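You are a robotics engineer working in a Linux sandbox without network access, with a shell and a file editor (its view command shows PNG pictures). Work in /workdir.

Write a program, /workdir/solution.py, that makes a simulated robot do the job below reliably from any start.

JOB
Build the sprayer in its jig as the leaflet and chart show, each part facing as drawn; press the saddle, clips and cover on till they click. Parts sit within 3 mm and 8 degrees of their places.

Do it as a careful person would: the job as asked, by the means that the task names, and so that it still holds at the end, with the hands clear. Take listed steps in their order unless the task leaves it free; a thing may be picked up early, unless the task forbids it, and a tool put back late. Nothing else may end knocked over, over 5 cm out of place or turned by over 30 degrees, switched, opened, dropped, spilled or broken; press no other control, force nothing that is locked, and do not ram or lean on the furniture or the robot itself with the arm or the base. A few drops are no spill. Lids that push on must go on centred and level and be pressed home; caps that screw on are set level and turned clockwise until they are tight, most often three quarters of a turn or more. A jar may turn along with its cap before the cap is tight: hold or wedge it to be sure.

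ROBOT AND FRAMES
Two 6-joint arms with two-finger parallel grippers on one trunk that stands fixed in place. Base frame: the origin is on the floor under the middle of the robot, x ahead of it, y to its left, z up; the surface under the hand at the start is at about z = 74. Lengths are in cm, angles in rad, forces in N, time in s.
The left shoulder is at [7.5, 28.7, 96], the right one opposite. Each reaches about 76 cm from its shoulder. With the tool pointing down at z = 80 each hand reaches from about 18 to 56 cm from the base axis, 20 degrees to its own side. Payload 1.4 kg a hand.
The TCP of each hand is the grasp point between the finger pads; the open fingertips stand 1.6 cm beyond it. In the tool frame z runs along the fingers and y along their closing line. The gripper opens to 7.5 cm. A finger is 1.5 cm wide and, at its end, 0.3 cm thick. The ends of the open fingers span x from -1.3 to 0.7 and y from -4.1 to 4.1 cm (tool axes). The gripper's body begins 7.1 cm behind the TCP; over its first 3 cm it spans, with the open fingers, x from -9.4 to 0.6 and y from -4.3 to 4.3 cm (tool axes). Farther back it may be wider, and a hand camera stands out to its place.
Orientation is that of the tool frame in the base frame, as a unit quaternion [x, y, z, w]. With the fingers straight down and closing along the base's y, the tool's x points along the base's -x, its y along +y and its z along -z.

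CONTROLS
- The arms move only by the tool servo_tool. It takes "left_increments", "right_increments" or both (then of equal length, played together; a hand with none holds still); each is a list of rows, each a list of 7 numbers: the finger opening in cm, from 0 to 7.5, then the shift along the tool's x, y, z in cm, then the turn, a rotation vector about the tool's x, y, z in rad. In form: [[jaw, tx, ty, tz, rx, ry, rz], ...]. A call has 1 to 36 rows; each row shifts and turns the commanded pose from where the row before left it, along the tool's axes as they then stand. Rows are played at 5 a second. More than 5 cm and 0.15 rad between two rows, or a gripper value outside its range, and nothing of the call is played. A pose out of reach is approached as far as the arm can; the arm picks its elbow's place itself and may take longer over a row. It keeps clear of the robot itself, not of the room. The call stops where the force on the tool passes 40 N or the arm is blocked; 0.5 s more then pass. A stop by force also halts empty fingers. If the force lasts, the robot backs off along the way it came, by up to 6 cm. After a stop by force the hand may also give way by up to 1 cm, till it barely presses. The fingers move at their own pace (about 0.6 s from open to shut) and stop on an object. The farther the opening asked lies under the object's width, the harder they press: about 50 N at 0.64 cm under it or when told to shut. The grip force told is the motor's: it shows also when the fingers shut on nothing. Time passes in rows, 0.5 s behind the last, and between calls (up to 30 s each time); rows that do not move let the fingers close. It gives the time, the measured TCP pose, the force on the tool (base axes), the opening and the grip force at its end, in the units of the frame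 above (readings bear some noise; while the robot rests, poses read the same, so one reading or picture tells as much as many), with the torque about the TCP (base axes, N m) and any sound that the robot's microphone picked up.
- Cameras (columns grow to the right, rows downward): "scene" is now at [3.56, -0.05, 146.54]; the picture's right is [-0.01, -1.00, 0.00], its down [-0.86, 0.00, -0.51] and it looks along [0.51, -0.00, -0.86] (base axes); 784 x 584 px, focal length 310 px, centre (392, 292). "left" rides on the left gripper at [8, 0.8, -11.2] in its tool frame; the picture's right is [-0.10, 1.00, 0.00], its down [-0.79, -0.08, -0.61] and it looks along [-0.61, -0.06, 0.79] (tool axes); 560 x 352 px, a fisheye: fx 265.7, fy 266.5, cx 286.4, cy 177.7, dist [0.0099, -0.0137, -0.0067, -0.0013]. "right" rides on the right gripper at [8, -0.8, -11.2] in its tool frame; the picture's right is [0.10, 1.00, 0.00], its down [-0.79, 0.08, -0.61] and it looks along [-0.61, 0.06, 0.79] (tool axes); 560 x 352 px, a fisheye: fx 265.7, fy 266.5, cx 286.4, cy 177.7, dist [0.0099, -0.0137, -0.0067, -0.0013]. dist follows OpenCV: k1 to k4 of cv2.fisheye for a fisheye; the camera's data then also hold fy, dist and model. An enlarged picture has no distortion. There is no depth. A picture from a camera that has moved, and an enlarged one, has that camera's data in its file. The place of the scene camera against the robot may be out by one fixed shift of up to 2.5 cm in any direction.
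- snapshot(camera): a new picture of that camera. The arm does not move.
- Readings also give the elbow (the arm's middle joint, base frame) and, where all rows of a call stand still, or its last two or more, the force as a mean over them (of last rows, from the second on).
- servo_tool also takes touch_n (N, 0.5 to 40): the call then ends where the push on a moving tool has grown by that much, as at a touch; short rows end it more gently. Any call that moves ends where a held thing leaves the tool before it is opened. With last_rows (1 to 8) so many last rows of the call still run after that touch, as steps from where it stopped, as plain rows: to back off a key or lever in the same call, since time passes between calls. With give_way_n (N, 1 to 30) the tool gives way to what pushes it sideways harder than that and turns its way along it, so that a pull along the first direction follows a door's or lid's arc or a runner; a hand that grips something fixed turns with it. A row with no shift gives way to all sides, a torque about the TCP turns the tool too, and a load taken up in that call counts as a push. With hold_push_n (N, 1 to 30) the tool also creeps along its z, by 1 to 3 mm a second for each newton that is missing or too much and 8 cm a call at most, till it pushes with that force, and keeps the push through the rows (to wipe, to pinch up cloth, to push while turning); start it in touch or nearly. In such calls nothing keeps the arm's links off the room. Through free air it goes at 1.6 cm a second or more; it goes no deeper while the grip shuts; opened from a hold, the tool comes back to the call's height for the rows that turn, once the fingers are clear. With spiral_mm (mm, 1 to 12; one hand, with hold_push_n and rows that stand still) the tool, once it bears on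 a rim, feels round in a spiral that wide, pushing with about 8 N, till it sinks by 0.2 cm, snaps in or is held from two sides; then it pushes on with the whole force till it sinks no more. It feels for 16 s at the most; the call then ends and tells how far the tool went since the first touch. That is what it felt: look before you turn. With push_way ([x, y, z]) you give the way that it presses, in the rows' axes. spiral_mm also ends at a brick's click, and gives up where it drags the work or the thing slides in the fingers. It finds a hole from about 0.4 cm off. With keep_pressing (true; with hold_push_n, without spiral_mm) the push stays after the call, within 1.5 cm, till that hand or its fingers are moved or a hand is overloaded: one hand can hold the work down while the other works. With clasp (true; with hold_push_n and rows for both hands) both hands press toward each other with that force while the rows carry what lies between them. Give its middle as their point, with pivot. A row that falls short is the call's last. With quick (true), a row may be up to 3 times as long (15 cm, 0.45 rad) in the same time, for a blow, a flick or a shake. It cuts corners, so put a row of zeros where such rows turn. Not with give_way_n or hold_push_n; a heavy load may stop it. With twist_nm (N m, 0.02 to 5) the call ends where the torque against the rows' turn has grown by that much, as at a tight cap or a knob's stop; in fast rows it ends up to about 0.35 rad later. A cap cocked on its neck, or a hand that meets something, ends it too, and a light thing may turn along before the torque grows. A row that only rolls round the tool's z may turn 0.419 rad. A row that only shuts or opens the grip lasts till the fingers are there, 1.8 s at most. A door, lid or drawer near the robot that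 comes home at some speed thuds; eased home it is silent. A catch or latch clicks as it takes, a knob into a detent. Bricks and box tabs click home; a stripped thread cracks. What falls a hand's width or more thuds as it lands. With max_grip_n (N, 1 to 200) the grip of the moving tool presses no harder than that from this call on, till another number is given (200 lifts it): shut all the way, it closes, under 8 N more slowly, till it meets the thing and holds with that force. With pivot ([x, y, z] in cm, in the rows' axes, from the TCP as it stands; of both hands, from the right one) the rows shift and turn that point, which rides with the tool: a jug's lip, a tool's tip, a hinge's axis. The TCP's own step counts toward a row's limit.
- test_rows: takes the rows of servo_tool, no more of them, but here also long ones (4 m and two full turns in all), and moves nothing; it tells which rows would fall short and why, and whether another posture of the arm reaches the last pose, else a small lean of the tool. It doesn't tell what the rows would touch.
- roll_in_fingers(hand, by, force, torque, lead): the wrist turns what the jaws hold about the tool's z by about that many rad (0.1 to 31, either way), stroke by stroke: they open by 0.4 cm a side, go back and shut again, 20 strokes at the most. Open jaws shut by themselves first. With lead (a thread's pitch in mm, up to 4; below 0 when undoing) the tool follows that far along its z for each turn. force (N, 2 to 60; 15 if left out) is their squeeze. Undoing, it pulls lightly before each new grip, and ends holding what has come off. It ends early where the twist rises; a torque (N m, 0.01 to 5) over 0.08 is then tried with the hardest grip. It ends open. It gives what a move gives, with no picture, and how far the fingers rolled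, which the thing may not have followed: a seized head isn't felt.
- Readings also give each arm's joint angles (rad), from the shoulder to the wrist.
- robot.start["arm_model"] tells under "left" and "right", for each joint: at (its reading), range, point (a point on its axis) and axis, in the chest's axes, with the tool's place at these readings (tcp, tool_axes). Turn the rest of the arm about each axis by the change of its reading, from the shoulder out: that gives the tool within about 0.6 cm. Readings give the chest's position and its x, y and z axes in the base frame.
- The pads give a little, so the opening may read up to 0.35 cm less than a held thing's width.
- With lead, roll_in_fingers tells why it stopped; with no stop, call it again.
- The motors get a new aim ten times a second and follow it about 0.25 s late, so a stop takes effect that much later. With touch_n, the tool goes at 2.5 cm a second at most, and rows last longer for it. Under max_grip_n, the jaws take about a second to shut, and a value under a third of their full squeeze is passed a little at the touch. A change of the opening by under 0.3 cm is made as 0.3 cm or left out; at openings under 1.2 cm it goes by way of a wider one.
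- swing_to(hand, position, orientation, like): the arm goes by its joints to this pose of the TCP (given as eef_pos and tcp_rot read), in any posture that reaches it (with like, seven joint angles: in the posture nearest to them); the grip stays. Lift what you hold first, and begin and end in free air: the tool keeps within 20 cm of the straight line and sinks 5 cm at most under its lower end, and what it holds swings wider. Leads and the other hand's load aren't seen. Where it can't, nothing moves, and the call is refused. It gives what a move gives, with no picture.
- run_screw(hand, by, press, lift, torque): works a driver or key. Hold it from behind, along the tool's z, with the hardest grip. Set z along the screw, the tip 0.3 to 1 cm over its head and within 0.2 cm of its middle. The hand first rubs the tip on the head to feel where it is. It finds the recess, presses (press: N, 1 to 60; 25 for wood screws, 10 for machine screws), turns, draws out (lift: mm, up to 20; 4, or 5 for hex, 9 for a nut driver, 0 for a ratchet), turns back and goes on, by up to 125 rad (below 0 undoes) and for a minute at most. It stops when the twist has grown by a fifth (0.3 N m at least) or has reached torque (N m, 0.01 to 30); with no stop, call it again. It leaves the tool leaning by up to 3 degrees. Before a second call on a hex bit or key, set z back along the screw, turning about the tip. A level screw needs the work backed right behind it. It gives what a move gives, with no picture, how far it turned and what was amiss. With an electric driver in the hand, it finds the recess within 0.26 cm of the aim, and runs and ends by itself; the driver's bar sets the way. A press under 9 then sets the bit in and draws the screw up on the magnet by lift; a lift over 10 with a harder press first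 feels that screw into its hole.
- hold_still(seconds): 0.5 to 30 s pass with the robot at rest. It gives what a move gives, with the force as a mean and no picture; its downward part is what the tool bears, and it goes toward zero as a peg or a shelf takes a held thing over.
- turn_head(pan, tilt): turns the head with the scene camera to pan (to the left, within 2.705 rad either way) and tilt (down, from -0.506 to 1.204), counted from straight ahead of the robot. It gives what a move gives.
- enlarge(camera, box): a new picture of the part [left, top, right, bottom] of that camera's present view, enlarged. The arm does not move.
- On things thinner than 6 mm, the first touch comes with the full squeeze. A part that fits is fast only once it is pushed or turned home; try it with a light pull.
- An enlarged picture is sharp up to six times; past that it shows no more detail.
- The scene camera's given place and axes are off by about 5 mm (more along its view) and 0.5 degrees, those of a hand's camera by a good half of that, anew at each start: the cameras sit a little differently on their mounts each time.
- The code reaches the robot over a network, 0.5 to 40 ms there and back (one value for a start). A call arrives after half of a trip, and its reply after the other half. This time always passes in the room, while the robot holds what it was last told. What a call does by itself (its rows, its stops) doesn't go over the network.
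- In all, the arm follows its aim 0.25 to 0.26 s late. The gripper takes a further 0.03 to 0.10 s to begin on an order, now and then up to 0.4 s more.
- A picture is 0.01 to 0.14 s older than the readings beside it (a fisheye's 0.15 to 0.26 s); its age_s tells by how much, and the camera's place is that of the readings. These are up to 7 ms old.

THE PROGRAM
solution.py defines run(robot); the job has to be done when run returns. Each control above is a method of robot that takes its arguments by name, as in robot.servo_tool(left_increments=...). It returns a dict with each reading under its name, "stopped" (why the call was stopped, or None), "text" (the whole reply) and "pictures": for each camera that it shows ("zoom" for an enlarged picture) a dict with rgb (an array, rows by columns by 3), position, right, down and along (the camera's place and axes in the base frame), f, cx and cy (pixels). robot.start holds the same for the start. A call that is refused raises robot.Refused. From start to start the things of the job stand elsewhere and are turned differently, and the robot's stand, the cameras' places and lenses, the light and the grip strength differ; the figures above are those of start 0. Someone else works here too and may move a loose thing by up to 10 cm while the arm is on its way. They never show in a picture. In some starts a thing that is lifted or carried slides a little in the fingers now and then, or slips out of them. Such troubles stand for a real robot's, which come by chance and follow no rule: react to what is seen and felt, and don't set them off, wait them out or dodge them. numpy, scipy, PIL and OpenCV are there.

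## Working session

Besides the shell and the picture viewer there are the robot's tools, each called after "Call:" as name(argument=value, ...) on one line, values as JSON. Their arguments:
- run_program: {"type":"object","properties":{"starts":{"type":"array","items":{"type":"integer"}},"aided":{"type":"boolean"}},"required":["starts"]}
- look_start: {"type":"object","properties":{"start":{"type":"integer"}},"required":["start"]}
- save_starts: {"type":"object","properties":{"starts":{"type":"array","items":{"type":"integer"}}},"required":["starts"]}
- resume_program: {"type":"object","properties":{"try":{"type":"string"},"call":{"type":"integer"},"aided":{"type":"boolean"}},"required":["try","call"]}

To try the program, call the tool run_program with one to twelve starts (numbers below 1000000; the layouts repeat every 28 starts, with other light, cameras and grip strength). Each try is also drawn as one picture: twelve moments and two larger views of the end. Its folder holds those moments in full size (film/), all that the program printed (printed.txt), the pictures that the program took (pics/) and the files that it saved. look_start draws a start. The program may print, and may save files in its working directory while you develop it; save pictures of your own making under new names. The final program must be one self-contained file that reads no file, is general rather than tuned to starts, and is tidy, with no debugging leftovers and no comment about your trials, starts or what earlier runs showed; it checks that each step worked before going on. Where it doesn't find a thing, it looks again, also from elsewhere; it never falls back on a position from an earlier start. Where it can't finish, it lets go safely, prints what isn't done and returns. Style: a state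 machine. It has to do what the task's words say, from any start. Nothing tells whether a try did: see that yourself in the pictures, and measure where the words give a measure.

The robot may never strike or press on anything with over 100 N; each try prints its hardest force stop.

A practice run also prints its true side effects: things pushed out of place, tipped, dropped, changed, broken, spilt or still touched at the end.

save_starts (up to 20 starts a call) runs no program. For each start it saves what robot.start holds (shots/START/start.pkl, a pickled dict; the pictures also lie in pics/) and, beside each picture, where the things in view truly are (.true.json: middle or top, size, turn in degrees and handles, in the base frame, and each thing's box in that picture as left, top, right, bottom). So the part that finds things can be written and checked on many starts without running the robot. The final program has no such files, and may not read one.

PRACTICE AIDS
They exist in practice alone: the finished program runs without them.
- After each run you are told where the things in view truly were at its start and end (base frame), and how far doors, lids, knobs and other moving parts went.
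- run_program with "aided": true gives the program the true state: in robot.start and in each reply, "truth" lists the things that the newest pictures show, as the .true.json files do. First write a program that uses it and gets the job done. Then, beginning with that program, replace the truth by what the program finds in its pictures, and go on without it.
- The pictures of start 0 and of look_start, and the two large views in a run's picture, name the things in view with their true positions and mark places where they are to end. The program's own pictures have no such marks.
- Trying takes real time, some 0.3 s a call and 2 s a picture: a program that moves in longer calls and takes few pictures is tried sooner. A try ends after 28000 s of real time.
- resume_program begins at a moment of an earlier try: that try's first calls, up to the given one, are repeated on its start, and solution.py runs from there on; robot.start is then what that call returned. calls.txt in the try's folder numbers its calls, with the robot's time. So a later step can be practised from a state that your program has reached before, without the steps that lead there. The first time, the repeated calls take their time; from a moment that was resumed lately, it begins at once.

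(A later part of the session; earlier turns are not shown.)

```bash
cd /workdir; cat src/i_hand.py; cat src/g_bench.py
```

```text
# ---------------------------------------------------------------- moving an arm and looking with its camera

# For each joint: its backlash, how far its friction lets it trail its command, and its stiffness in N cm.
PLAY = np.array([0.002, 0, 0, 0, 0.002, 0])
TRAIL = np.array([0.002, 0.0065, 0.005, 0.004, 0.004, 0.003])
STIFFNESS = np.array([8000, 8000, 8000, 1000, 1000, 1000])
LEANS = np.array([moved(pose(), np.r_[0, 0, 0, angle * DEG * unit(axis)], 0.8 * EZ)
                  for angle in range(8) for axis in itertools.product((0, -1, 1), repeat=3) if any(axis)])


class Stopped(Exception):
    """A move did not run to its end."""


class Arm:
    """One arm. Its poses are corrected by the calibration, and near the work by a bias that the camera measures."""

    def __init__(self, robot, name):
        self.robot, self.name, self.side = robot, name, SIDES[name]
        self.offsets, self.mount, self.bias = np.zeros(6), camera_mount(self.side), pose()
        lens = robot.start['pictures'][name]
        self.lens = lens['f'], np.array([lens['cx'], lens['cy']]), np.array(lens['rgb'].shape[1::-1])
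        self.links = None
        self.read(robot.start)
        self.command = self.motors
        self.jaw, self.parked, self.clicks = WIDE_OPEN, False, 0

    def read(self, reply):
        """Takes the joint angles, refined by the finer reading of the tool's place."""
        angles = np.delete(reply[self.name + '_joint angles'], 2)
        place = np.array(reply[self.name + '_eef_pos'])
        J = jacobian(self.side, angles, place)[:3]
        miss = place - forward(self.side, angles)[:3, 3]
        self.motors = angles + J.T @ np.linalg.solve(J @ J.T + 200 * np.eye(3), miss)
        self.links = self.motors if self.links is None else np.clip(self.links, self.motors - PLAY, self.motors + PLAY)
        self.gap, self.force = reply[self.name + '_finger_gap'], np.array(reply[self.name + '_contact_force'])

    @property
    def joints(self):
        return self.links + sag(self.side, self.links) + self.offsets

    @property
    def T(self):
        return self.bias @ forward(self.side, self.joints)

    def send(self, rows, **options):
        for first in range(0, len(rows), 36):
            reply = self.robot.servo_tool(**{self.name + '_increments': rows[first:first + 36]}, **options)
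            self.read(reply)
            self.clicks += len(re.findall('snap|click', str(reply.get('heard'))))
            note_reply(reply)  #dev
            if reply['stopped'] or 'out of reach' in reply['text']:
                self.command = self.motors
                raise Stopped(reply['stopped'])

    def resume(self):
        """After a stop, lets the arm and the fingers come to rest."""
        self.send([[self.jaw] + [0.0] * 6] * 4)
        self.command = self.motors

    def play(self, commands, pace, rest=1):
        """Commands the motors through these angles, easing in and out, at up to pace cm a row."""
        commands = np.vstack([self.command, np.clip(commands, JOINT_LO + 0.03, JOINT_HI - 0.03)])
        tools = forward(self.side, commands)
        cost = [max(norm(step[:3, 3]) / pace, norm(rotvec(step)) / min(0.12, 0.06 * pace), 1e-6)
                for step in inv(tools[:-1]) @ tools[1:]]
        marks, count = np.r_[0, np.cumsum(cost)], math.ceil(sum(cost))
        speeds = np.r_[0.3, 0.7, np.ones(count - 2), 0.7, 0.3] if count > 1 else np.ones(1)
        times = np.r_[0, np.cumsum(speeds)] * marks[-1] / speeds.sum()
        tools = forward(self.side, np.stack([np.interp(times, marks, angles) for angles in commands.T], 1))
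        rows = [[self.jaw, *step[:3, 3].tolist(), *rotvec(step).tolist()] for step in inv(tools[:-1]) @ tools[1:]]
        self.command, self.parked = commands[-1], False
        self.send(rows + [[self.jaw] + [0.0] * 6] * rest)

    def follow(self, waypoints, pace, learn=0.0):
        """Moves the joints through these angles; each first takes up its backlash and its friction.

        In free air, a share of what they miss is learnt as an error in where their command is believed to be.
        """
        lead = self.motors - self.links + np.clip(self.command - self.motors, -TRAIL, TRAIL)
        commands, last = [], self.links
        for links in waypoints - self.offsets - sag(self.side, waypoints - self.offsets):
            lead = np.where(np.abs(links - last) > 2e-4, np.sign(links - last) * (TRAIL + 0.8 * PLAY), lead)
            commands += [last + lead] * (not commands) + [links + lead]
            last = links
        self.play(commands, pace)
        self.command = self.command - learn * np.clip(last - self.links, -0.008, 0.008)

    def attainable(self, goal):
        """The goal, leaned about the fingertips as little as it takes for the arm to reach it."""
        tools = goal @ LEANS
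        return tools[reachable(self.side, inv(self.bias) @ tools).argmax()]

    def relax(self):
        """Takes back whatever push the command still has."""
        self.play([self.motors + np.clip(self.command - self.motors, -TRAIL, TRAIL)], 1.0, 0)

    def line(self, goal, pace=1.2, learn=0.0):
        """Moves the tool in a straight line."""
        start, goal = self.T, self.attainable(goal)
        tools = np.array([blend(start, goal, f) for f in np.linspace(0, 1, 2 + int(norm((goal - start)[:3, 3])))[1:]])
        self.follow(inverse(self.side, inv(self.bias) @ tools)[0], pace, learn)

    def wrist_turn(self, shift, yaw=0.0):
        """The turn of the last three joints that shifts the tool over the table and turns it about the vertical."""
        J = jacobian(self.side, self.joints, self.T[:3, 3])[[0, 1, 5], 3:] * [[1], [1], [8]]
        return np.r_[0, 0, 0, np.linalg.solve(J.T @ J + 2 * np.eye(3), J.T @ [shift[0], shift[1], 8 * yaw])]

    def steer(self, goal, within, learn=0.0):
        """Turns the wrist till the tool is over the goal, unless it is already; tells whether it was."""
        error = twist_between(self.T, goal, self.T[:3, 3])
        there = norm(error[:2]) < within and abs(error[5]) < within / 6
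        if not there:
            self.follow((self.joints + self.wrist_turn(error, error[5]))[None], 1.0, learn)
        return there

    def settle(self, goal, within=0.05, height=0.15):
        """Corrects the tool's place till it is at the goal; the last bit is left to the wrist."""
        goal = self.attainable(goal)
        for _ in range(5):
            error = twist_between(self.T, goal, goal[:3, 3])
            if abs(error[2]) > height or norm(error[:2]) > 0.35 or norm(error[3:5]) > 0.025:
                self.line(goal, learn=0.4)
            elif self.steer(goal, within, 0.6):
                return

    def reach(self, goal, within=0.05, height=0.15):
        self.line(goal)
        self.settle(goal, within, height)

    def travel(self, goal, relief, load=np.zeros((0, 3)), clearance=2.0):
        """Swings to a pose by the joints, lifting the hand and its load over what stands in the way."""
        self.bias = pose()
        goal = self.attainable(goal)
        fingers = [finger_cloud(gap, 0, FINGER_CORNERS) for gap in (self.gap, self.jaw)]
        cloud = np.vstack([BODY_POINTS[self.side], *fingers, load])
        share = np.linspace(0, 1, 61)[:, None]
        direct = forward(self.side, self.joints + share * (inverse(self.side, goal)[0] - self.joints))
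        inward = unit((shoulder(self.side) - direct[:, :3, 3]) * (1, 1, 0)) * np.sin(np.pi * share)
        routes = []
        for pull in (0, 5, 10, 15):
            tools = shifted(direct, pull * inward)
            lift = np.maximum(0, relief.sunk(apply(tools, cloud), 1.2) + clearance)
            routes.append((lift.max() + 0.2 * pull, tools, lift))
        _, tools, lift = min(routes, key=lambda route: route[0])
        height = np.pad(tools[:, 2, 3] + lift, 1, 'edge')
        height = np.max([height[:-2], height[1:-1], height[2:]], 0)
        tools[:, 2, 3] = np.minimum(np.maximum.accumulate(height), np.maximum.accumulate(height[::-1])[::-1])
        self.follow(inverse(self.side, np.concatenate([tools, [goal]]))[0], 3.0 if len(load) else 4.2, 0.3)
        if norm((self.T - goal)[:3, 3]) > 1.0:
            note('TRAVEL MISS', (self.T - goal)[:3, 3])  #dev
            self.resume()

    def park(self, relief):
        """Moves the hand out of the other's way and out of the scene camera's view."""
        if not self.parked:
            self.travel(pose(DOWN, (24, 58 * self.side, 100)), relief, clearance=4.0)
            self.parked = True

    def set_jaw(self, opening, force=None):
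        self.jaw = float(np.clip(opening, 0, WIDE_OPEN))
        self.send([[self.jaw] + [0.0] * 6] * 3, **({'max_grip_n': force} if force else {}))

    def push(self, force, point, pace=0.8):
        """Sets the command as far beyond the present one as it takes to press on a point with this force."""
        torques = jacobian(self.side, self.joints, point)[:3].T @ force
        self.play(self.command + np.linspace(0, 1, 5)[1:, None] * torques / STIFFNESS, pace, 2)

    def press(self, point, force):
        """Presses down on a point with this force; tells whether something clicked.

        The soft joints leave the tool so far behind its command that the robot may call the arm blocked.
        """
        touching, self.clicks = self.command, 0
        try:
            self.push(-force * EZ, point, min(force / 4, 4.5))
            note('push', force, (self.T[:3, 3] - point), self.force, self.clicks)  #dev
        except Stopped:
            self.resume()
        self.play([touching], 1.5)
        return self.clicks > 0

    def correct(self, change, view):
        """Takes it that the hand, and the view that it has just taken, truly lie changed by so much."""
        self.bias, view.T = change @ self.bias, change @ view.T
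        view.others[-1] = self.hand()

    def hand(self):
        return hand_solid(max(self.gap, 0)), self.T

    def camera(self):
        return self.T @ self.mount

    def look(self, point, radius, others):
        """An enlarged view of what lies within a radius of a point, with the things known to be in it."""
        to = apply(inv(self.camera()), point)
        f, centre, size = self.lens
        half = np.array([f * min(0.62, math.atan(radius / norm(to))), 10])
        centre = np.clip(centre + f * angle_between(to, EZ) * unit(to[:2]), half, size - half)
        box = np.rint(np.r_[centre - half, centre + half]).astype(int).tolist()
        view = View.of(self.robot.enlarge(camera=self.name, box=box)['pictures']['zoom'])
        view.T, view.others = self.camera(), others + [self.hand()]
        return view


# ---------------------------------------------------------------- calibration

Glimpse = namedtuple('Glimpse', 'arm links whiten camera')


class Calibration:
    """Finds the joints' offsets, the cameras' mounts and the jig's place from views of the jig and the fingers."""
    POSTURES = [(15, 0, 0, 12), (5, 0, 55, 11), (20, 0, -60, 10), (35, 0, 10, 8), (0, 18, -35, 8), (25, -15, 85, 8),
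                (30, 15, -90, 8), (-10, -15, 15, 8), (25, 0, 35, 9), (25, 0, -30, 9), (40, 0, 60, 9), (40, 0, -60, 9)]
    JIG_SCALE = 0.993
    DOUBT = np.r_[np.tile(np.repeat([0.035, 0.25, 0.006], [6, 3, 3]), 2), 2.0, 2.0, 0.015]

    def __init__(self, arms, bench):
        self.arms, self.bench, self.first_guess = arms, bench, bench.jig
        self.jig_views, self.finger_views = [], []
        self.unknowns = np.zeros(len(self.DOUBT))

    def viewpoints(self, arm):
        """Poses over the jig, turned many ways, from which the hand's camera looks at it."""
        for tilt, roll, yaw, height in self.POSTURES:
            middle = self.bench.jig[:3, 3]
            heading = math.atan2(*(middle - shoulder(arm.side))[1::-1])
            rot = rz(heading) @ ry(-tilt * DEG) @ rx(arm.side * roll * DEG) @ rz(arm.side * yaw * DEG) @ DOWN
            camera = pose(rot, height * EZ) @ camera_mount(arm.side)
            aim = camera[:3, 3] - camera[:3, 2] * camera[2, 3] / camera[2, 2]
            T = pose(rot, middle - 0.7 * aim + height * EZ)
            q, slack = inverse(arm.side, T)
            if slack > 1.5 and np.minimum(q - JOINT_LO, JOINT_HI - q).min() > 0.12:
                yield T

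    def observe(self, arm):
        """Measures the jig and the fingers from where the arm stands; tells whether the jig was found."""
        jig = self.bench.jig
        view = arm.look(jig[:3, 3], 15, [(TABLE, pose()), (JIG, jig)])
        hand, view.others = view.others[2], [view.others[0], view.others[2]]
        small, tcp = view.cut(np.zeros(2), view.size, 0.5), arm.T[:3, 3]
        fit = fit_pose(JIG, jig, [small], spread(2.5, 0.08), reach=1.5, pivot=tcp, search=3.5, most=400)
        for reach, picture in ((0.6, small), (0.2, view)):
            fit = fit_pose(JIG, fit.T, [picture], spread(2.5, 0.08), reach=reach, pivot=tcp)
        if fit.score < 0.45:
            return False
        links, camera = arm.joints - arm.offsets, inv(fit.T) @ view.T
        camera[:3, 3] *= self.JIG_SCALE
        self.jig_views.append(Glimpse(arm, links, self.whitener(fit, 0.05, 0.002), camera))
        view.others = [(TABLE, pose()), (JIG, fit.T)]
        fit = fit_pose(*hand, [view], spread(0.4, 0.02), reach=0.25, pivot=tcp, search=0.6)
        if fit.score > 0.5 and fit.count > 20:
            self.finger_views.append(Glimpse(arm, links, self.whitener(fit, 0.1, 0.03), inv(fit.T) @ view.T))
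        self.solve()
        return True

    @staticmethod
    def whitener(fit, shift, rot):
        return np.linalg.inv(np.linalg.cholesky(np.linalg.inv(fit.info) + np.linalg.inv(spread(shift, rot))))

    def adopt(self, unknowns):
        for arm, own in zip(self.arms.values(), unknowns[:24].reshape(2, 12)):
            arm.offsets, arm.mount = own[:6], camera_mount(arm.side) @ pose(turn(own[9:]), own[6:9])
        self.bench.jig = moved(self.first_guess, np.r_[unknowns[24:26], 0, 0, 0, unknowns[26]], self.first_guess[:3, 3])

    def misfits(self, unknowns):
        self.adopt(unknowns)
        rows = []
        for views in (self.jig_views, self.finger_views):
            for arm, links, whiten, camera in views:
                tool = forward(arm.side, links + arm.offsets)
                seen = (self.bench.jig if views is self.jig_views else tool) @ camera
                rows.append(whiten @ twist_between(tool @ arm.mount, seen, tool[:3, 3]))
        return np.array(rows)

    def solve(self):
        weights = 1.0
        for _ in range(3):
            misfits = self.misfits(self.unknowns)
            slopes = np.stack([((self.misfits(self.unknowns + 0.01 * step) - misfits) * weights).ravel() / 0.01
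                               for step in np.diag(self.DOUBT)], 1)
            change = np.linalg.solve(slopes.T @ slopes + np.eye(len(self.DOUBT)),
                                     -slopes.T @ (misfits * weights).ravel() - self.unknowns / self.DOUBT)
            self.unknowns = self.unknowns + change * self.DOUBT
            weights = 1 / np.sqrt(1 + (self.misfits(self.unknowns) ** 2).sum(1, keepdims=True) / 25)


# ---------------------------------------------------------------- what is believed of the bench

ROBOT_FRONT, ROBOT_PLATE_Z = 19.5, 91.0


class Part:
    """One part of the sprayer: where it is, if that is known, and whether it is built in."""

    def __init__(self, name, kind):
        self.name, self.kind, self.solid = name, kind, kind.solid
        self.T, self.last_seen, self.measured, self.confirmed = None, None, False, False
        self.built, self.clicked, self.stays = False, False, False
        self.failures, self.presses = [], []

    def middle(self):
        return apply(self.T, self.solid.middle)

    def lose(self):
        self.T, self.last_seen = None, self.last_seen if self.T is None else self.middle()
        self.measured = self.confirmed = False


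class Bench:
    """The jig, the kitting boards, the parts, and what stands behind them."""

    def __init__(self):
        self.parts = [Part(name, kind) for name, kind in LEAFLET]
        self.shell = self.parts[0]
        self.jig, self.boards = None, {}
        self.scene_camera, self.ghosts = None, []
        self.top, self.walls = None, Relief().height
        self.walls[:round((ROBOT_FRONT - Relief.LOW[0]) / Relief.CELL)] = ROBOT_PLATE_Z

    def seat(self, part):
        """The pose that a part has when it is built in."""
        shell = self.shell.T if self.shell.built else self.jig @ pose(at=SHELL_IN_JIG)
        return shell @ pose(at=SEATS.get(part.name, (0, 0, 0)))

    def rest(self, part):
        """How a part comes to rest in its seat: the jet has only one rib under it, and dips its nose."""
        return self.seat(part) @ JET_DIP if part.kind is JET else self.seat(part)

    def astray(self, part, T):
        """The shift and the turn of a pose from the part's rest; the jet's dip leaves it less room to turn sideways."""
        rest = self.rest(part)
        error = twist_between(rest, part.kind.nearest_twin(T, rest), rest[:3, 3])
        return error[:3], error[3:] * ((0.6, 0.6, 1.5) if part.kind is JET else 1)

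    def things(self, but=()):
        return ([(JIG, self.jig)] * (self.jig is not None) + [(KITTING_BOARDS[side], T) for side, T in self.boards.items()]
                + [(p.solid, p.T) for p in self.parts if p.T is not None and p not in but])

    def backdrop(self, but=()):
        return [(TABLE, pose())] + self.things(but)

    def relief(self, but=(), built=()):
        """The height of everything, with some parts left out and some as if they were built in."""
        relief = Relief(self.things(but) + [(p.solid, self.seat(p)) for p in built])
        np.maximum(relief.height, self.walls, out=relief.height)
        return relief

    def work(self):
        """The jig with all that is built in it, as one solid in the jig's frame."""
        return Solid(JIG.pieces + [piece.placed(inv(self.jig) @ part.T)
                                   for part in self.parts if part.built for piece in part.solid.pieces])

    def follow_shell(self, view):
        """Shifts the shell, and all that is in it, to where a hand's camera sees it in the jig."""
        hand, pivot, fits = view.others[-1], self.shell.T[:3, 3], []
        for solid, T, info, search in ((SHELL.solid, self.shell.T, spread(0.4, 0.012), 0.8),
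                                       (JIG, self.jig, spread((0.2, 0.2, 0.02), (0.001, 0.001, 0.01)), 0.3)):
            view.others = [thing for thing in self.backdrop() if thing[0] is not solid] + [hand]
            fits.append(fit_pose(solid, T, [view], info, 0.25, pivot, search))
            change = T @ inv(fits[-1].T)
            view.T = change @ view.T
        note('SHELL', fits[0].score, fits[1].score, twist_between(self.shell.T, change @ self.shell.T, pivot) / (1, 1, 1, DEG, DEG, DEG))  #dev
        for part in self.parts:
            if part.built and min(fit.score for fit in fits) > 0.45:
                part.T = change @ part.T

    def unseated(self, view):
        """The small parts that count as built in, but which a hand's camera doesn't show in their seats."""
        hand, parts = view.others[-1], []
        for part in self.parts:
            if part.built and not part.kind.large:
                view.others = self.backdrop([part]) + [hand]
                fit = fit_pose(part.solid, part.T, [view], spread((0.3, 0.3, 0.1), (0.03, 0.03, 0.12)), 0.3, search=0.3)
                shift, angle = map(norm, self.astray(part, fit.T))
                parts += [part] * bool(fit.score < (0.22 if part.kind is CELL else 0.32) or shift > 0.25 or angle > 7 * DEG)
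        return parts

    def ground(self):
        """What a small part can come to lie on."""
        plates = [(Solid(KITTING_BOARDS[side].pieces[:1]), T) for side, T in self.boards.items()]
        return Relief([(JIG, self.jig)] + plates + [(p.solid, p.T) for p in self.parts
                                                    if p.T is not None and (p.kind.large or p.built)])

    def on_table(self, points):
        """How far inside the table's free top each point lies."""
        index = np.rint((points[..., :2] - Relief.LOW) / Plan.CELL).astype(int)
        index = np.clip(index, 0, np.array(self.top.shape) - 1)
        return self.top[index[..., 0], index[..., 1]]

    def find_jig(self, view):
        """Finds the jig in the scene camera's view and takes it as the measure of level and height."""
        plan = Plan(view)
        fits = plan.find(JIG, TABLE_Z + PLATE, np.arange(-30, 31, 5) * DEG, np.zeros(plan.table.shape, bool),
                         [(TABLE, pose())], spread((2, 2, 1.5), (0.01, 0.01, 0.06)))
        if not fits or fits[0].score < 0.4:
            return False
        seen = fits[0].T
        jig = moved(seen, np.r_[0, 0, 0, rotvec(aligning(seen[:3, 2], EZ))], view.T[:3, 3])
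        self.jig = shifted(jig, EZ * (TABLE_Z + PLATE - jig[2, 3]))
        self.scene_camera = inv(seen) @ view.T
        return True

    def find_large(self, view):
        """Finds the loose large things and the free part of the table's top."""
        plan = Plan(view)
        self.boards = {}
        loose = [p for p in self.parts if p.kind.large and not p.built]
        for part in loose:
            part.T = None
        taken = plan.cover(np.zeros(plan.table.shape, np.uint8), JIG, self.jig)

        def best_fits(solid):
            fits = plan.find(solid, TABLE_Z - solid.lo[2], np.arange(0, 360, 6) * DEG, taken,
                             self.backdrop(), spread((1.5, 1.5, 0.3), (0.03, 0.03, 0.06)))
            return [fit._replace(T=settled(solid, fit.T, view.T[:3, 3], Relief())) for fit in fits[:1] if fit.score > 0.55]

        for part in loose[::-1]:
            for fit in best_fits(part.solid):
                part.T = fit.T
                plan.cover(taken, part.solid, fit.T)
        for _ in KITTING_BOARDS:
            options = [(fit, side) for side, solid in KITTING_BOARDS.items() if side not in self.boards for fit in best_fits(solid)]
            if options:
                fit, side = max(options, key=lambda option: option[0].score)
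                level = pose(aligning(fit.T[:3, 2], EZ) @ fit.T[:3, :3], (*fit.T[:2, 3], TABLE_Z + 0.8))
                self.boards[side] = fit_pose(KITTING_BOARDS[side], level, [view.around(level[:3, 3], 16)],
                                             spread((1, 1, 0.01), (1e-3, 1e-3, 0.03))).T
                plan.cover(taken, KITTING_BOARDS[side], fit.T)
        if self.top is None:
            self.outline(plan.table | (taken > 0), plan)

    def outline(self, free, plan):
        """Takes the free top from a map of it; what borders on it at the back is kept clear of."""
        free = cv2.morphologyEx(free.astype(np.uint8), cv2.MORPH_CLOSE, np.ones((5, 5)))
        free = cv2.morphologyEx(free, cv2.MORPH_OPEN, np.ones((7, 7)))
        edge = max(cv2.findContours(free, cv2.RETR_EXTERNAL, cv2.CHAIN_APPROX_SIMPLE)[0], key=cv2.contourArea)
        free = cv2.drawContours(np.zeros_like(free), [edge], -1, 1, cv2.FILLED)
        free = cv2.morphologyEx(free, cv2.MORPH_CLOSE, np.ones((17, 17)))
        inside, outside = (cv2.distanceTransform(mask, cv2.DIST_L2, 3) * plan.CELL for mask in (free, 1 - free))
        behind = outside * (plan.x[:, None] > 55)
        self.top = inside - outside - 10 * behind
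        walls = (TABLE_Z + np.minimum(4 * behind, 30)).astype(np.float32)
        self.walls = np.maximum(self.walls, cv2.resize(walls, self.walls.shape[::-1]))

    def find_small(self, view, parts):
        """Looks for these lost small parts in a view, on the table and then along its edge."""
        view.others = self.backdrop()
        slots = {kind: self.boards[side] @ pose(at=place) for kind, (side, place) in SLOTS.items() if side in self.boards}
        for where in (lambda points: self.on_table(points) > 0, lambda points: abs(self.on_table(points) + 1) < 1.5):
            parts = [part for part in parts if part.T is None]
            known = [(p.solid, p.T) for p in self.parts if p.T is not None and not p.kind.large]
            found = find_parts([part.kind for part in parts], view, self.ground(), where, known, self.ghosts, slots)
            for part, seen in zip(parts, found):
                part.T = seen and seen.T

    def survey(self, view):
        """Finds the loose things in the scene camera's view; parts that are still where they were are kept."""
        view.T = self.jig @ self.scene_camera
        self.find_large(view)
        small = [p for p in self.parts if not p.kind.large and not p.built and not p.measured]
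        for part in small:
            if part.T is not None:
                close = view.around(part.T[:3, 3], 2 * part.kind.reach + 1)
                close.others = self.backdrop([part])
                if fit_pose(part.solid, part.T, [close], spread(0.4, 0.03), 0.3, search=0.8, most=300).score < 0.5:
                    part.lose()
        self.find_small(view, [part for part in small if part.T is None])

    def dismiss(self, part):
        """Forgets where a part was believed to be, and trusts the like of that sighting less."""
        self.ghosts.append((part.kind, part.T[:3, 3]))
        part.lose()

    def in_shell(self, part):
        """Whether a part lies in or on the shell in the jig."""
        if part is self.shell or not self.shell.built:
            return False
        return Relief([(SHELL.solid, self.shell.T)]).under(part.T[:3, 3], 0.2) > TABLE_Z and part.T[2, 3] > TABLE_Z + 2.5
```

```bash
cd /workdir; cat src/e_models.py
```

```text
# ---------------------------------------------------------------- shapes of the things
# Frame of the sprayer: x from the handle to the barrel, y from the jet to the motor,
# z up from the shell's rim. Each part's own frame has these axes when it is seated.

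TABLE_Z = 74.0
PLATE = 1.0
SHELL_IN_JIG = (0.02, 0.04, 2.95)
BARREL = 6.0
HANDLE_POSTS = [(2.0, 8.3), (2.0, 0.9), (-8.14, 8.31), (-8.14, 1.3)]
BARREL_POSTS = [(8.15, 10.0), (3.85, 10.0), (7.965, 1.2), (8.05, -9.8), (3.94, -9.8)]


def rounded(x, y, radius, grow=0.0):
    """Outline of a rectangle with round corners, grown on every side."""
    corners = [(x[1] - radius, y[1] - radius), (x[0] + radius, y[1] - radius),
               (x[0] + radius, y[0] + radius), (x[1] - radius, y[0] + radius)]
    angles = (np.arange(4)[:, None] + np.arange(5) / 4) * np.pi / 2
    return (np.array(corners)[:, None] + (radius + grow) * np.stack([np.cos(angles), np.sin(angles)], -1)
            ).reshape(-1, 2)


def handle_outline(grow=0.0, back=2.99):
    return rounded((-9.25, back), (0.19, 9.31), 1.36, grow)


def window_outline(grow=0.0):
    return rounded((-7.23, 1.29), (1.70, 5.70), 0.89, grow)


def loft(loops, paint, sharp=True):
    """A closed band whose cross sections run through the loops, given as (outline, level)."""
    sections = np.stack([ring(outline, 2, level) for outline, level in loops], 1)
    return [Piece(a, b, paint, sharp=sharp) for a, b in zip(sections, np.roll(sections, -1, 0))]


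def chamfered(axis, face, way, thick, span, floor, top, chamfer, paint):
    """A wall that faces against way along the axis, with a lead-in at its top."""
    profile = [(face, floor), (face + way * thick, floor), (face + way * thick, top),
               (face + way * chamfer, top), (face, top - chamfer)]
    return prism(profile, 1 - axis, *span, paint)


def guides(axis, middle, half, thick, span, floor, top):
    return [chamfered(axis, middle + way * half, way, thick, span, floor, top, 0.15, 'grey') for way in (-1, 1)]


def cradle(axis, place, half, bed, ribs, floor, top=-0.05):
    """Ribs across the axis and two end stops round a part with these half sizes."""
    thin = half[axis] < 0.5
    pieces = guides(1 - axis, place[1 - axis], half[1 - axis], 0.21,
                    about(place[axis], min(0.6, half[axis] + 0.21)), floor, -0.4)
    for rib in ribs:
        spans = [about(place[axis], half[axis]), about(rib, 0.205)]
        pieces += guides(axis, place[axis], half[axis], 0.21 if thin else 0.3, spans[1], floor, top)
        pieces.append(box(spans[axis], spans[1 - axis], (floor, bed), 'grey'))
    return pieces


def ledges(axis, place, reach, bed, floor, top):
    """The two pockets that take the legs of a clip whose width lies along the axis."""
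    pieces = []
    for way in (-1, 1):
        spans = [about(place[axis], 0.657), sorted(place[1 - axis] + way * np.array(reach))]
        pieces += guides(axis, place[axis], 0.657, 0.25, spans[1], floor, top)
        pieces.append(box(spans[axis], spans[1 - axis], (floor, bed), 'grey'))
    return pieces


SEATS = {'water pump': (BARREL, 2.053, 0.14), 'pump motor': (BARREL, 6.706, 0.04),
         'inlet valve': (BARREL, -5.994, 0.29), 'inline filter': (BARREL, -2.294, 0.045),
         'brass jet': (BARREL, -9.551, 0.047), 'lamp board': (BARREL, -7.947, 0.05),
         'trigger switch': (2.143, 4.003, 0.27), 'battery cell': (-3.276, 7.509, 0.25),
         'charging board': (-8.09, 4.702, 0.0), 'control board': (-3.022, 0.768, 0.0),
         'far cell clip': (-1.77, 7.509, 0.6), 'near cell clip': (-4.778, 7.509, 0.6),
         'motor saddle': (BARREL, 6.706, 0.64), 'vented cover': (0, 0, 0)}


def shell_solid():
    deep, floor = -2.3, -1.64
    pieces = [rod(1.42, 0, 2.13, 2.89, 'grey', (-6.02, 0.05), bevel=0.1),
              prism(circle(0.3, (-6.02, 0.05), 8), 0, 1.6, 2.13, 'grey', sharp=False)]
    for way in (-1, 1):
        end = [(3.25, 0), (8.75, 0), (8.5, -1.2), (7.2, -2.2), (4.8, -2.2), (3.5, -1.2)]
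        pieces += [box(sorted(BARREL + way * np.array([2.75, 3.05])), (-11.1, 11.1), (-0.5, 0), 'grey'),
                   box(sorted(BARREL + way * np.array([3.05, 3.25])), (-0.24, 9.38), (-0.5, 0), 'grey'),
                   prism(end, 1, *sorted((way * 10.7, way * 11.1)), 'grey')]
    for a in np.arange(8) * np.pi / 8:
        section = [(BARREL + r * math.cos(t), -0.45 - (r - 1.0) * math.sin(t))
                   for r, t in ((2.75, a), (3.05, a), (3.05, a + np.pi / 8), (2.75, a + np.pi / 8))]
        pieces.append(prism(section, 1, -11.1, 11.1, 'grey', sharp=False))
    for outer, inner, low in ((handle_outline(), handle_outline(-0.31), floor),
                              (window_outline(0.31), window_outline(), -1.95)):
        pieces += loft([(outer, low), (outer, 0), (inner, 0), (inner, low)], 'grey')
    pieces += loft([(handle_outline(-0.2), -1.95), (handle_outline(), floor), (window_outline(0.1), floor),
                    (window_outline(0.1), -1.95)], 'grey', sharp=False)
    for outside, inside, way in ((0.19, 0.5, 1), (9.31, 9.0, -1)):
        pieces += [box((1.4, 2.9), sorted((outside, inside)), (floor, 0), 'grey'),
                   prism([(2.9, inside), (1.9, inside), (2.9, inside + way)], 2, floor, 0, 'grey', sharp=False)]
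    for posts, top in ((BARREL_POSTS, 1.165), (HANDLE_POSTS, 1.05)):
        pieces += [rod(0.265, 2, -1.5, top, 'grey', at, sides=12) for at in posts]
    pieces += cradle(0, SEATS['pump motor'], (1.387, 2.136), -1.31, (8.307, 5.104), deep)
    pieces += cradle(0, SEATS['water pump'], (1.336, 1.784), -1.16, (3.252, 1.851), deep)
    pieces += cradle(0, SEATS['inline filter'], (0.935, 1.63), -0.855, (-1.196, -3.39), deep)
    pieces += cradle(0, SEATS['inlet valve'], (0.937, 1.136), -0.76, (-5.243, -6.746), deep)
    pieces += cradle(0, SEATS['brass jet'], (0.835, 0.836), -0.753, (-9.149,), deep)
    pieces += cradle(1, SEATS['lamp board'], (1.738, 0.113), -1.55, (4.546, 7.454), deep)
    pieces += cradle(1, SEATS['battery cell'], (3.294, 0.938), -0.653, (-0.368, -6.184), floor, top=0.26)
    pieces += cradle(0, SEATS['trigger switch'], (0.354, 1.435), -0.75, (5.0, 3.0), floor)
    pieces += cradle(1, SEATS['control board'], (3.548, 0.113), -1.3, (0.187, -6.231), floor)
    pieces += cradle(0, SEATS['charging board'], (0.113, 2.04), -1.3, (6.41, 3.0), floor)
    for name in ('far cell clip', 'near cell clip'):
        pieces += ledges(0, SEATS[name], (0.956, 1.416), -0.25, floor, 0.15)
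    return Solid(pieces + ledges(1, SEATS['motor saddle'], (1.416, 1.877), -0.36, deep, 0.05))


def cover_solid():
    pieces = []
    for radius, top, span in ((3.05, 2.53, (-11.1, 11.1)), (3.25, 2.75, (-0.24, 9.38))):
        dome = [(BARREL + radius * math.cos(a), 0.7 + (top - 0.7) * math.sin(a)) for a in np.linspace(0, np.pi, 17)]
        pieces.append(prism([(BARREL + radius, 0)] + dome + [(BARREL - radius, 0)], 1, *span, 'white'))
    edge = [(0, 0)] + [(0.26 * (1 - math.cos(a)), 1.68 + 0.26 * math.sin(a)) for a in np.linspace(0, np.pi / 2, 4)]
    pieces += loft([(handle_outline(-inset, 4.5), z) for inset, z in edge]
                   + [(window_outline(inset), z) for inset, z in edge[::-1]], 'white')
    return Solid(pieces + [rod(0.32, 2, 1.93, 1.944, 'any', at, sides=12) for at in HANDLE_POSTS])


# The jig's blocks: the axis they face along, their inner face, the way outward, and their span.
BLOCKS = [(1, 9.426, 1, (-5.01, -1.5)), (1, 0.156, -1, (-5.01, -1.5)), (0, -9.293, -1, (3.03, 6.55)),
          (0, 9.348, 1, (5.04, 8.05)), (0, 9.237, 1, (-10.28, -8.05)), (0, 2.823, -1, (-10.28, -8.05))]
BLOCK_THICKNESS, BLOCK_HEIGHT = 1.25, 2.82


def jig_solid():
    pads = [((-8.84, -7.63), (1.02, 8.57), 1.0), ((4.83, 7.25), (8.05, 9.06), 0.38),
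            ((4.83, 7.25), (0.51, 2.53), 0.28), ((4.83, 7.25), (-9.57, -8.56), 0.38)]
    return Solid([box((-11.25, 11.25), (-13.1, 13.1), (-PLATE, 0), 'grey', bevel=0.1)]
                 + [chamfered(axis, face, way, BLOCK_THICKNESS, span, 0, BLOCK_HEIGHT, 0.4, 'blue')
                    for axis, face, way, span in BLOCKS]
                 + [box(x, y, (0, height), 'blue') for x, y, height in pads])


def kitting_board(rails, slots):
    """A board with pairs of rails, as (axis, place, half gap, half length, height), and slots."""
    for axis, place, reach in slots:
        for way in (-1, 1):
            rails = rails + [(axis, np.add(place, way * reach * np.eye(2)[1 - axis]), 0.11, 0.25, 1.1)]
    pieces = [box((-5.5, 5.5), (-12.5, 12.5), (-0.8, 0), 'grey', bevel=0.08)]
    for axis, place, gap, length, height in rails:
        for way in (-1, 1):
            spans = [sorted(place[axis] + way * np.array([gap, gap + 0.25])), about(place[1 - axis], length)]
            pieces.append(box(spans[axis], spans[1 - axis], (0, height), 'grey'))
    return Solid(pieces)


def arch(axis, outer, inner, half_height, paint):
    """A clip or saddle whose legs stand apart along the axis and thicken toward the feet."""
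    bar, top = half_height - 0.25, inner + 0.25
    legs = [[(way * top, bar), (way * outer, -half_height), (way * (inner + 0.12), -half_height),
             (way * inner, 0.2 - half_height), (way * inner, bar)] for way in (-1, 1)]
    return ([prism(rectangle((-top, top), (bar, half_height)), 1 - axis, -0.595, 0.595, paint, 0.05)]
            + [prism(leg, 1 - axis, -0.595, 0.595, paint) for leg in legs])


def banded(radius, axis, levels, paints):
    return [rod(radius, axis, lo, hi, paint, bevel=0.06 * (lo == levels[0] or hi == levels[-1]))
            for lo, hi, paint in zip(levels, levels[1:], paints)]


Pad = namedtuple('Pad', 'axis span patches')


def pad(axis, half_width, *patches):
    """Two opposite faces that the fingers may hold, with their patches in the other two coordinates."""
    return Pad(axis, (-half_width, half_width), patches)


class Kind:
    """What is known of a sort of part: its shape, where to hold it, its symmetry and how it can lie."""

    def __init__(self, pieces, paint, pads, entry, round_axis=None, two_way=False, snaps=False,
                 weight_at=(0, 0, 0), press_at=(), solid_pieces=0):
        self.solid = pieces if isinstance(pieces, Solid) else Solid(pieces)
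        self.paint, self.pads, self.entry = PAINT[paint], pads, entry
        self.round_axis, self.snaps = round_axis, snaps
        self.weight_at = np.array(weight_at, float)
        self.press_at = press_at or [(0, 0, self.solid.hi[2])]
        self.reach = np.linalg.norm(self.solid.corners, axis=1).max()
        self.large, self.thin = bool(self.reach > 8), bool(min(self.solid.hi - self.solid.lo) < 0.55)
        self.flat_axis = np.argmin(self.solid.hi - self.solid.lo)
        self.body = Solid(pieces[:solid_pieces]) if solid_pieces else self.solid
        rolls = np.eye(3)[None] if round_axis is None else spin(round_axis, np.arange(24) * np.pi / 12)
        self.twins = pose(np.concatenate([rolls, rolls @ rz(np.pi)]) if two_way else rolls)
        downs = []
        for down in (-EZ,) if self.large else (-EZ, EZ, -EX, EX, -EY, EY):
            if not any((self.twins[:, :3, :3] @ down @ other > 0.99).any() for other in downs):
                downs.append(down)
        self.lies = [aligning(down, -EZ) for down in downs]

    def lying(self, rot, at=(0, 0, 0)):
        """The pose with this turn in which the part's lowest corner is as high as the point."""
        return pose(rot, at - EZ * (self.solid.corners @ rot[2]).min())

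    @functools.cache
    def ways_to_lie(self):
        """All poses on a level surface that look different, in steps of 15 degrees."""
        poses = []
        for lie, yaw in itertools.product(self.lies, np.arange(24) * np.pi / 12):
            T = self.lying(rz(yaw) @ lie)
            looks = (T @ self.twins)[:, :3, :3]
            if all((looks * other[:3, :3]).sum((1, 2)).max() < 2.99 for other in poses):
                poses.append(T)
        return poses

    def nearest_twin(self, T, other):
        """The pose that looks like T and is turned least from the other."""
        twins = T @ self.twins
        T = twins[(twins[:, :3, :3] * other[:3, :3]).sum((1, 2)).argmax()]
        if self.round_axis is None:
            return T
        axis = self.round_axis
        return pose(aligning(other[:3, axis], T[:3, axis]) @ other[:3, :3], T[:3, 3])

    def apart(self, T, other):
        """Distance and angle between two poses of the part."""
        T = self.nearest_twin(T, other)
        return norm(T[:3, 3] - other[:3, 3]), norm(rotvec(T @ inv(other)))

    def levelled(self, T):
        """The nearest pose in which the part lies on a face, and the angle to it."""
        if self.round_axis is None:
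            ups = np.vstack([T[:3, :3].T, -T[:3, :3].T])
        else:
            axis = T[:3, self.round_axis]
            ups = unit([axis, -axis, EZ - axis * axis[2]])
        up = ups[ups[:, 2].argmax()]
        return pose(aligning(up, EZ) @ T[:3, :3], T[:3, 3]), angle_between(up, EZ)


def square(u, v):
    return (-u, u), (-v, v)


def arch_pads(axis, outer, inner, half_height):
    top = inner + 0.25
    legs = [(sorted((way * inner, way * (top + outer) / 2)), (-half_height, half_height)) for way in (-1, 1)]
    return [pad(axis, outer, ((-0.6, 0.6), (-half_height, half_height - 0.2))),
            pad(1 - axis, 0.6, ((-top, top), (half_height - 0.25, half_height)), *legs)]


def handle_pads(z):
    return [Pad(1, (0.19, 1.70), [((-6.3, 0.4), z)]), Pad(1, (5.70, 9.31), [((-6.3, 0.4), z)]),
            Pad(0, (-9.25, -7.23), [((2.6, 4.8), z)])]


PUMP = Kind([box((-1.29, 1.29), (-0.78, 1.75), (-1.3, 1.3), 'black', bevel=0.15),
             box((-1.29, 1.29), (-1.75, -0.78), (-1.3, 1.3), 'cream', bevel=0.15),
             rod(0.3, 1, -2.29, -1.75, 'cream', (0, -0.11), bevel=0.04, sides=16),
             box((-0.19, 0.19), (0.465, 1.465), (1.3, 1.305), 'white'),
             prism([(-0.64, 0.465), (0.64, 0.465), (0, -0.4)], 2, 1.3, 1.305, 'white')],
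            'black', [pad(1, 1.75, square(1.15, 1.15)), pad(0, 1.3, square(1.6, 1.15)),
                      pad(2, 1.3, square(1.15, 1.6))], entry=1.11)
MOTOR = Kind(banded(1.35, 1, (-2.1, 1.46, 2.1), ('silver', 'red'))
             + [rod(0.35, 1, -2.77, -2.1, 'brass', bevel=0.04, sides=16)],
             'red', [pad(0, 1.35, square(2.0, 0)), pad(1, 2.1, square(1.2, 0.5), square(0.5, 1.2), square(0.9, 0.9))],
             entry=0.91, round_axis=1)
VALVE = Kind([box((-0.9, 0.9), (-1.1, 1.1), (-1.05, 1.05), 'green', bevel=0.13),
              rod(0.35, 0, -2.42, -0.9, 'green', (0, -0.05), bevel=0.05, sides=16)],
             'green', [pad(1, 1.1, square(0.8, 0.95)), pad(0, 0.9, square(1.0, 0.95)), pad(2, 1.05, square(0.8, 1.0))],
             entry=0.71)
FILTER = Kind(banded(0.9, 1, (-1.6, -1.41, -1.11, 1.11, 1.41, 1.6), ('orange', 'white') * 2 + ('orange',)),
              'orange', [pad(0, 0.9, square(1.5, 0)), pad(1, 1.6, square(0.8, 0.3), square(0.3, 0.8), square(0.6, 0.6))],
              entry=0.45, round_axis=1, two_way=True)
JET = Kind([rod(0.8, 1, -0.8, 0.8, 'brass', bevel=0.11), prism(circle(0.79), 1, -0.805, 0.805, 'olive', sharp=False),
            Piece(ring(circle(0.42, sides=16), 1, -0.8), ring(circle(0.2, sides=16), 1, -1.1), 'black')],
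           'brass', [pad(0, 0.8, square(0.75, 0)), Pad(1, (-1.1, 0.8), [square(0.2, 0.2)])], entry=0.36, round_axis=1)
LAMP = Kind([box((-1.7, 1.7), (-0.08, 0.08), (-1.6, 1.6), 'navy')]
            + [box(about(0.8 * math.cos(a), 0.18), (-0.28, -0.08), about(1.09 * math.sin(a), 0.18), 'cream', bevel=0.02)
               for a in np.arange(6) * np.pi / 3],
            'navy', [pad(1, 0.08, square(1.7, 1.6)), pad(0, 1.7, square(0, 1.6))], entry=1.5, solid_pieces=1)
SWITCH = Kind([box((-0.31, 0.31), (-1.4, 1.4), (-1.02, 1.02), 'black', bevel=0.06),
               box((-0.21, 0.21), (-0.3, 0.3), (1.02, 1.28), 'red', bevel=0.05)],
              'black', [pad(0, 0.31, square(1.35, 1.0)), pad(1, 1.4, square(0.25, 1.0))], entry=0.71, two_way=True)
CELL = Kind(banded(0.9, 0, (-3.25, 2.0, 3.13, 3.25), ('purple', 'red', 'purple'))
            + [prism(circle(0.78, sides=12), 0, -3.255, 3.255, 'any', sharp=False)],
            'purple', [pad(1, 0.9, square(3.1, 0)), pad(0, 3.25, square(0.8, 0.3), square(0.3, 0.8), square(0.6, 0.6))],
            entry=0.3, round_axis=0)
CHARGER = Kind([box((-0.08, 0.08), (-2, 2), (-1.3, 1.3), 'red'),
                box((-0.39, -0.08), (-0.45, 0.45), (0.02, 0.77), 'silver', bevel=0.03),
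                box((-0.22, -0.08), (0.81, 1.2), (0.28, 0.74), 'black')],
               'red', [pad(0, 0.08, square(2.0, 1.3)), pad(1, 2.0, square(0, 1.3))], entry=1.25)
CONTROL = Kind([box((-3.5, 3.5), (-0.08, 0.08), (-1.3, 1.3), 'green'),
                box((0.61, 1.81), (0.08, 0.3), (-0.16, 0.86), 'black', bevel=0.02),
                box((-1.36, -0.67), (0.08, 0.34), (-0.12, 0.52), 'silver', bevel=0.03),
                box((-2.38, -1.88), (0.08, 0.355), (-0.15, 0.49), 'cream', bevel=0.02)],
               'green', [pad(1, 0.08, square(3.5, 1.3)), pad(0, 3.5, square(0, 1.3))], entry=1.25)
CLIP = Kind(arch(1, 1.36, 0.945, 0.84, 'teal'), 'teal', arch_pads(1, 1.36, 0.945, 0.84),
            entry=0.4, two_way=True, snaps=True, weight_at=(0, 0, 0.2))
SADDLE = Kind(arch(0, 1.81, 1.4, 1.01, 'yellow'), 'yellow', arch_pads(0, 1.81, 1.4, 1.01),
              entry=0.41, two_way=True, snaps=True, weight_at=(0, 0, 0.3))
ARCHES = CLIP, SADDLE
JET_DIP = pose(rx(6.5 * DEG), (0, -0.04, -0.04))
SHELL = Kind(shell_solid(), 'grey', handle_pads((-1.6, 0)), entry=2.1, weight_at=(3.0, 1.7, -1.0))
COVER = Kind(cover_solid(), 'white', handle_pads((0, 1.68)), entry=1.17, snaps=True, weight_at=(3.0, 1.7, 1.3),
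             press_at=[(2.0, 1.0, 1.94), (BARREL, -6.0, 2.53), (BARREL, 6.0, 2.75), (-8.2, 4.0, 1.94)])

LEAFLET = [('lower shell', SHELL), ('water pump', PUMP), ('pump motor', MOTOR), ('inlet valve', VALVE),
           ('inline filter', FILTER), ('brass jet', JET), ('lamp board', LAMP), ('trigger switch', SWITCH),
           ('battery cell', CELL), ('charging board', CHARGER), ('control board', CONTROL),
           ('far cell clip', CLIP), ('near cell clip', CLIP), ('motor saddle', SADDLE), ('vented cover', COVER)]

TABLE = Solid([box((-100, 200), (-200, 200), (TABLE_Z - 4, TABLE_Z), 'table', sharp=False)])
JIG = jig_solid()
KITTING_BOARDS = {
    1: kitting_board([(0, (2.6, 8.05), 1.12, 1.45, 0.5), (0, (2.6, -8.5), 0.82, 1.1, 0.4),
                      (0, (-2.6, -3.0), 0.75, 0.56, 0.4)], [(1, (-2.6, 2.5), 1.45)]),
    -1: kitting_board([(1, (0, 9.8), 0.82, 2.3, 0.4), (0, (2.6, -8.5), 0.38, 1.0, 0.8)],
                      [(1, (0, 4.6), 3.2), (0, (2.6, -1.5), 1.7)])}
SLOTS = {LAMP: (1, (-2.6, 2.5, 1.6)), CONTROL: (-1, (0, 4.6, 1.3)), CHARGER: (-1, (2.6, -1.5, 1.3))}

# ---------------------------------------------------------------- shape of a hand, in the tool's frame

# Cross sections of a finger: z, back and front edge in x, inner and outer face from the jaw line.
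FINGER = np.array([(1.58, -0.58, 0.56, 0.0, 0.23), (-1.2, -3.1, 0.58, 0.03, 0.68), (-3.6, -5.35, 0.6, 0.12, 1.62),
                   (-4.5, -6.5, 0.6, 0.15, 2.0), (-5.3, -9.4, 0.6, 0.2, 2.3), (-7.1, -9.4, 0.6, 0.2, 2.5)])


def finger_at(z, column):
    return np.interp(z, FINGER[::-1, 0], FINGER[::-1, column])


def hand_solid(gap):
    pieces = []
    for way in (-1, 1):
        rings = [[(x, way * (gap / 2 + y), z) for x, y in rectangle((back, front), (inner, outer))]
                 for z, back, front, inner, outer in FINGER]
        pieces += [Piece(a, b, 'hand', bevel=0.06, sharp=a[0][2] > -2) for a, b in zip(rings, rings[1:])]
    return Solid(pieces + [box((-9.4, 0.7), (-4.6, 4.6), (-10, -6.7), 'hand', sharp=False)])


def camera_mount(side):
    right, along = unit([-0.098 * side, 0.995, 0]), unit([-0.609, -0.06 * side, 0.791])
    return pose(np.stack([right, np.cross(along, right), along], 1), (8, 0.8 * side, -11.18))


def finger_points():
    """Points over the front part of one finger: x, y from the jaw line, z, and y as a share of its thickness."""
    points = []
    for z in np.r_[np.arange(1.6, 0, -0.15), np.arange(0, -4.6, -0.35)]:
        back, front, outer = finger_at(z, 1) - 0.03, finger_at(z, 2) + 0.04, finger_at(z, 4) + 0.04
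        across = np.linspace(back, front, 2 + int((front - back) / (0.15 if z > 1.5 else 0.45 if z > -1 else 0.9)))
        points += [(x, outer, z, 1) for x in across]
        points += [(x, share * outer, z, share) for x in (across if z > 1.5 else (back, front))
                   for share in ((0, 0.25, 0.5, 0.75) if z > 1.5 else (0, 0.35, 0.7) if z > 0 else (0, 0.5))]
    return np.array(points)


def body_points(side):
    """Points round the gripper's body, the wrist and the camera."""
    palm = [(x, y, z) for x in np.linspace(-9.4, 0.6, 5) for y in np.linspace(-4.5, 4.5, 5) for z in (-7.0, -9.5)
            if z > -8 or abs(y) > 4 or x in (-9.4, 0.6)]
    heels = [(x, y, z) for x, z in ((-9.4, -5.3), (-7.5, -4.8)) for y in np.linspace(-3.5, 3.5, 5)]
    wrist = [(x, y, z) for z, radius in ((-13, 3.2), (-18, 5.0), (-23, 5.0)) for x, y in circle(radius, (-4.4, 0), 6)]
    cube = apply(camera_mount(side), list(itertools.product((-1.4, 1.4), (-1.4, 1.4), (-2.9, 0))))
    return np.vstack([palm, heels, wrist, cube, [(x, 0.4 * side, -12.5) for x in (2, 5)]])


FINGER_POINTS = finger_points()
BODY_POINTS = {side: body_points(side) for side in (1, -1)}
```

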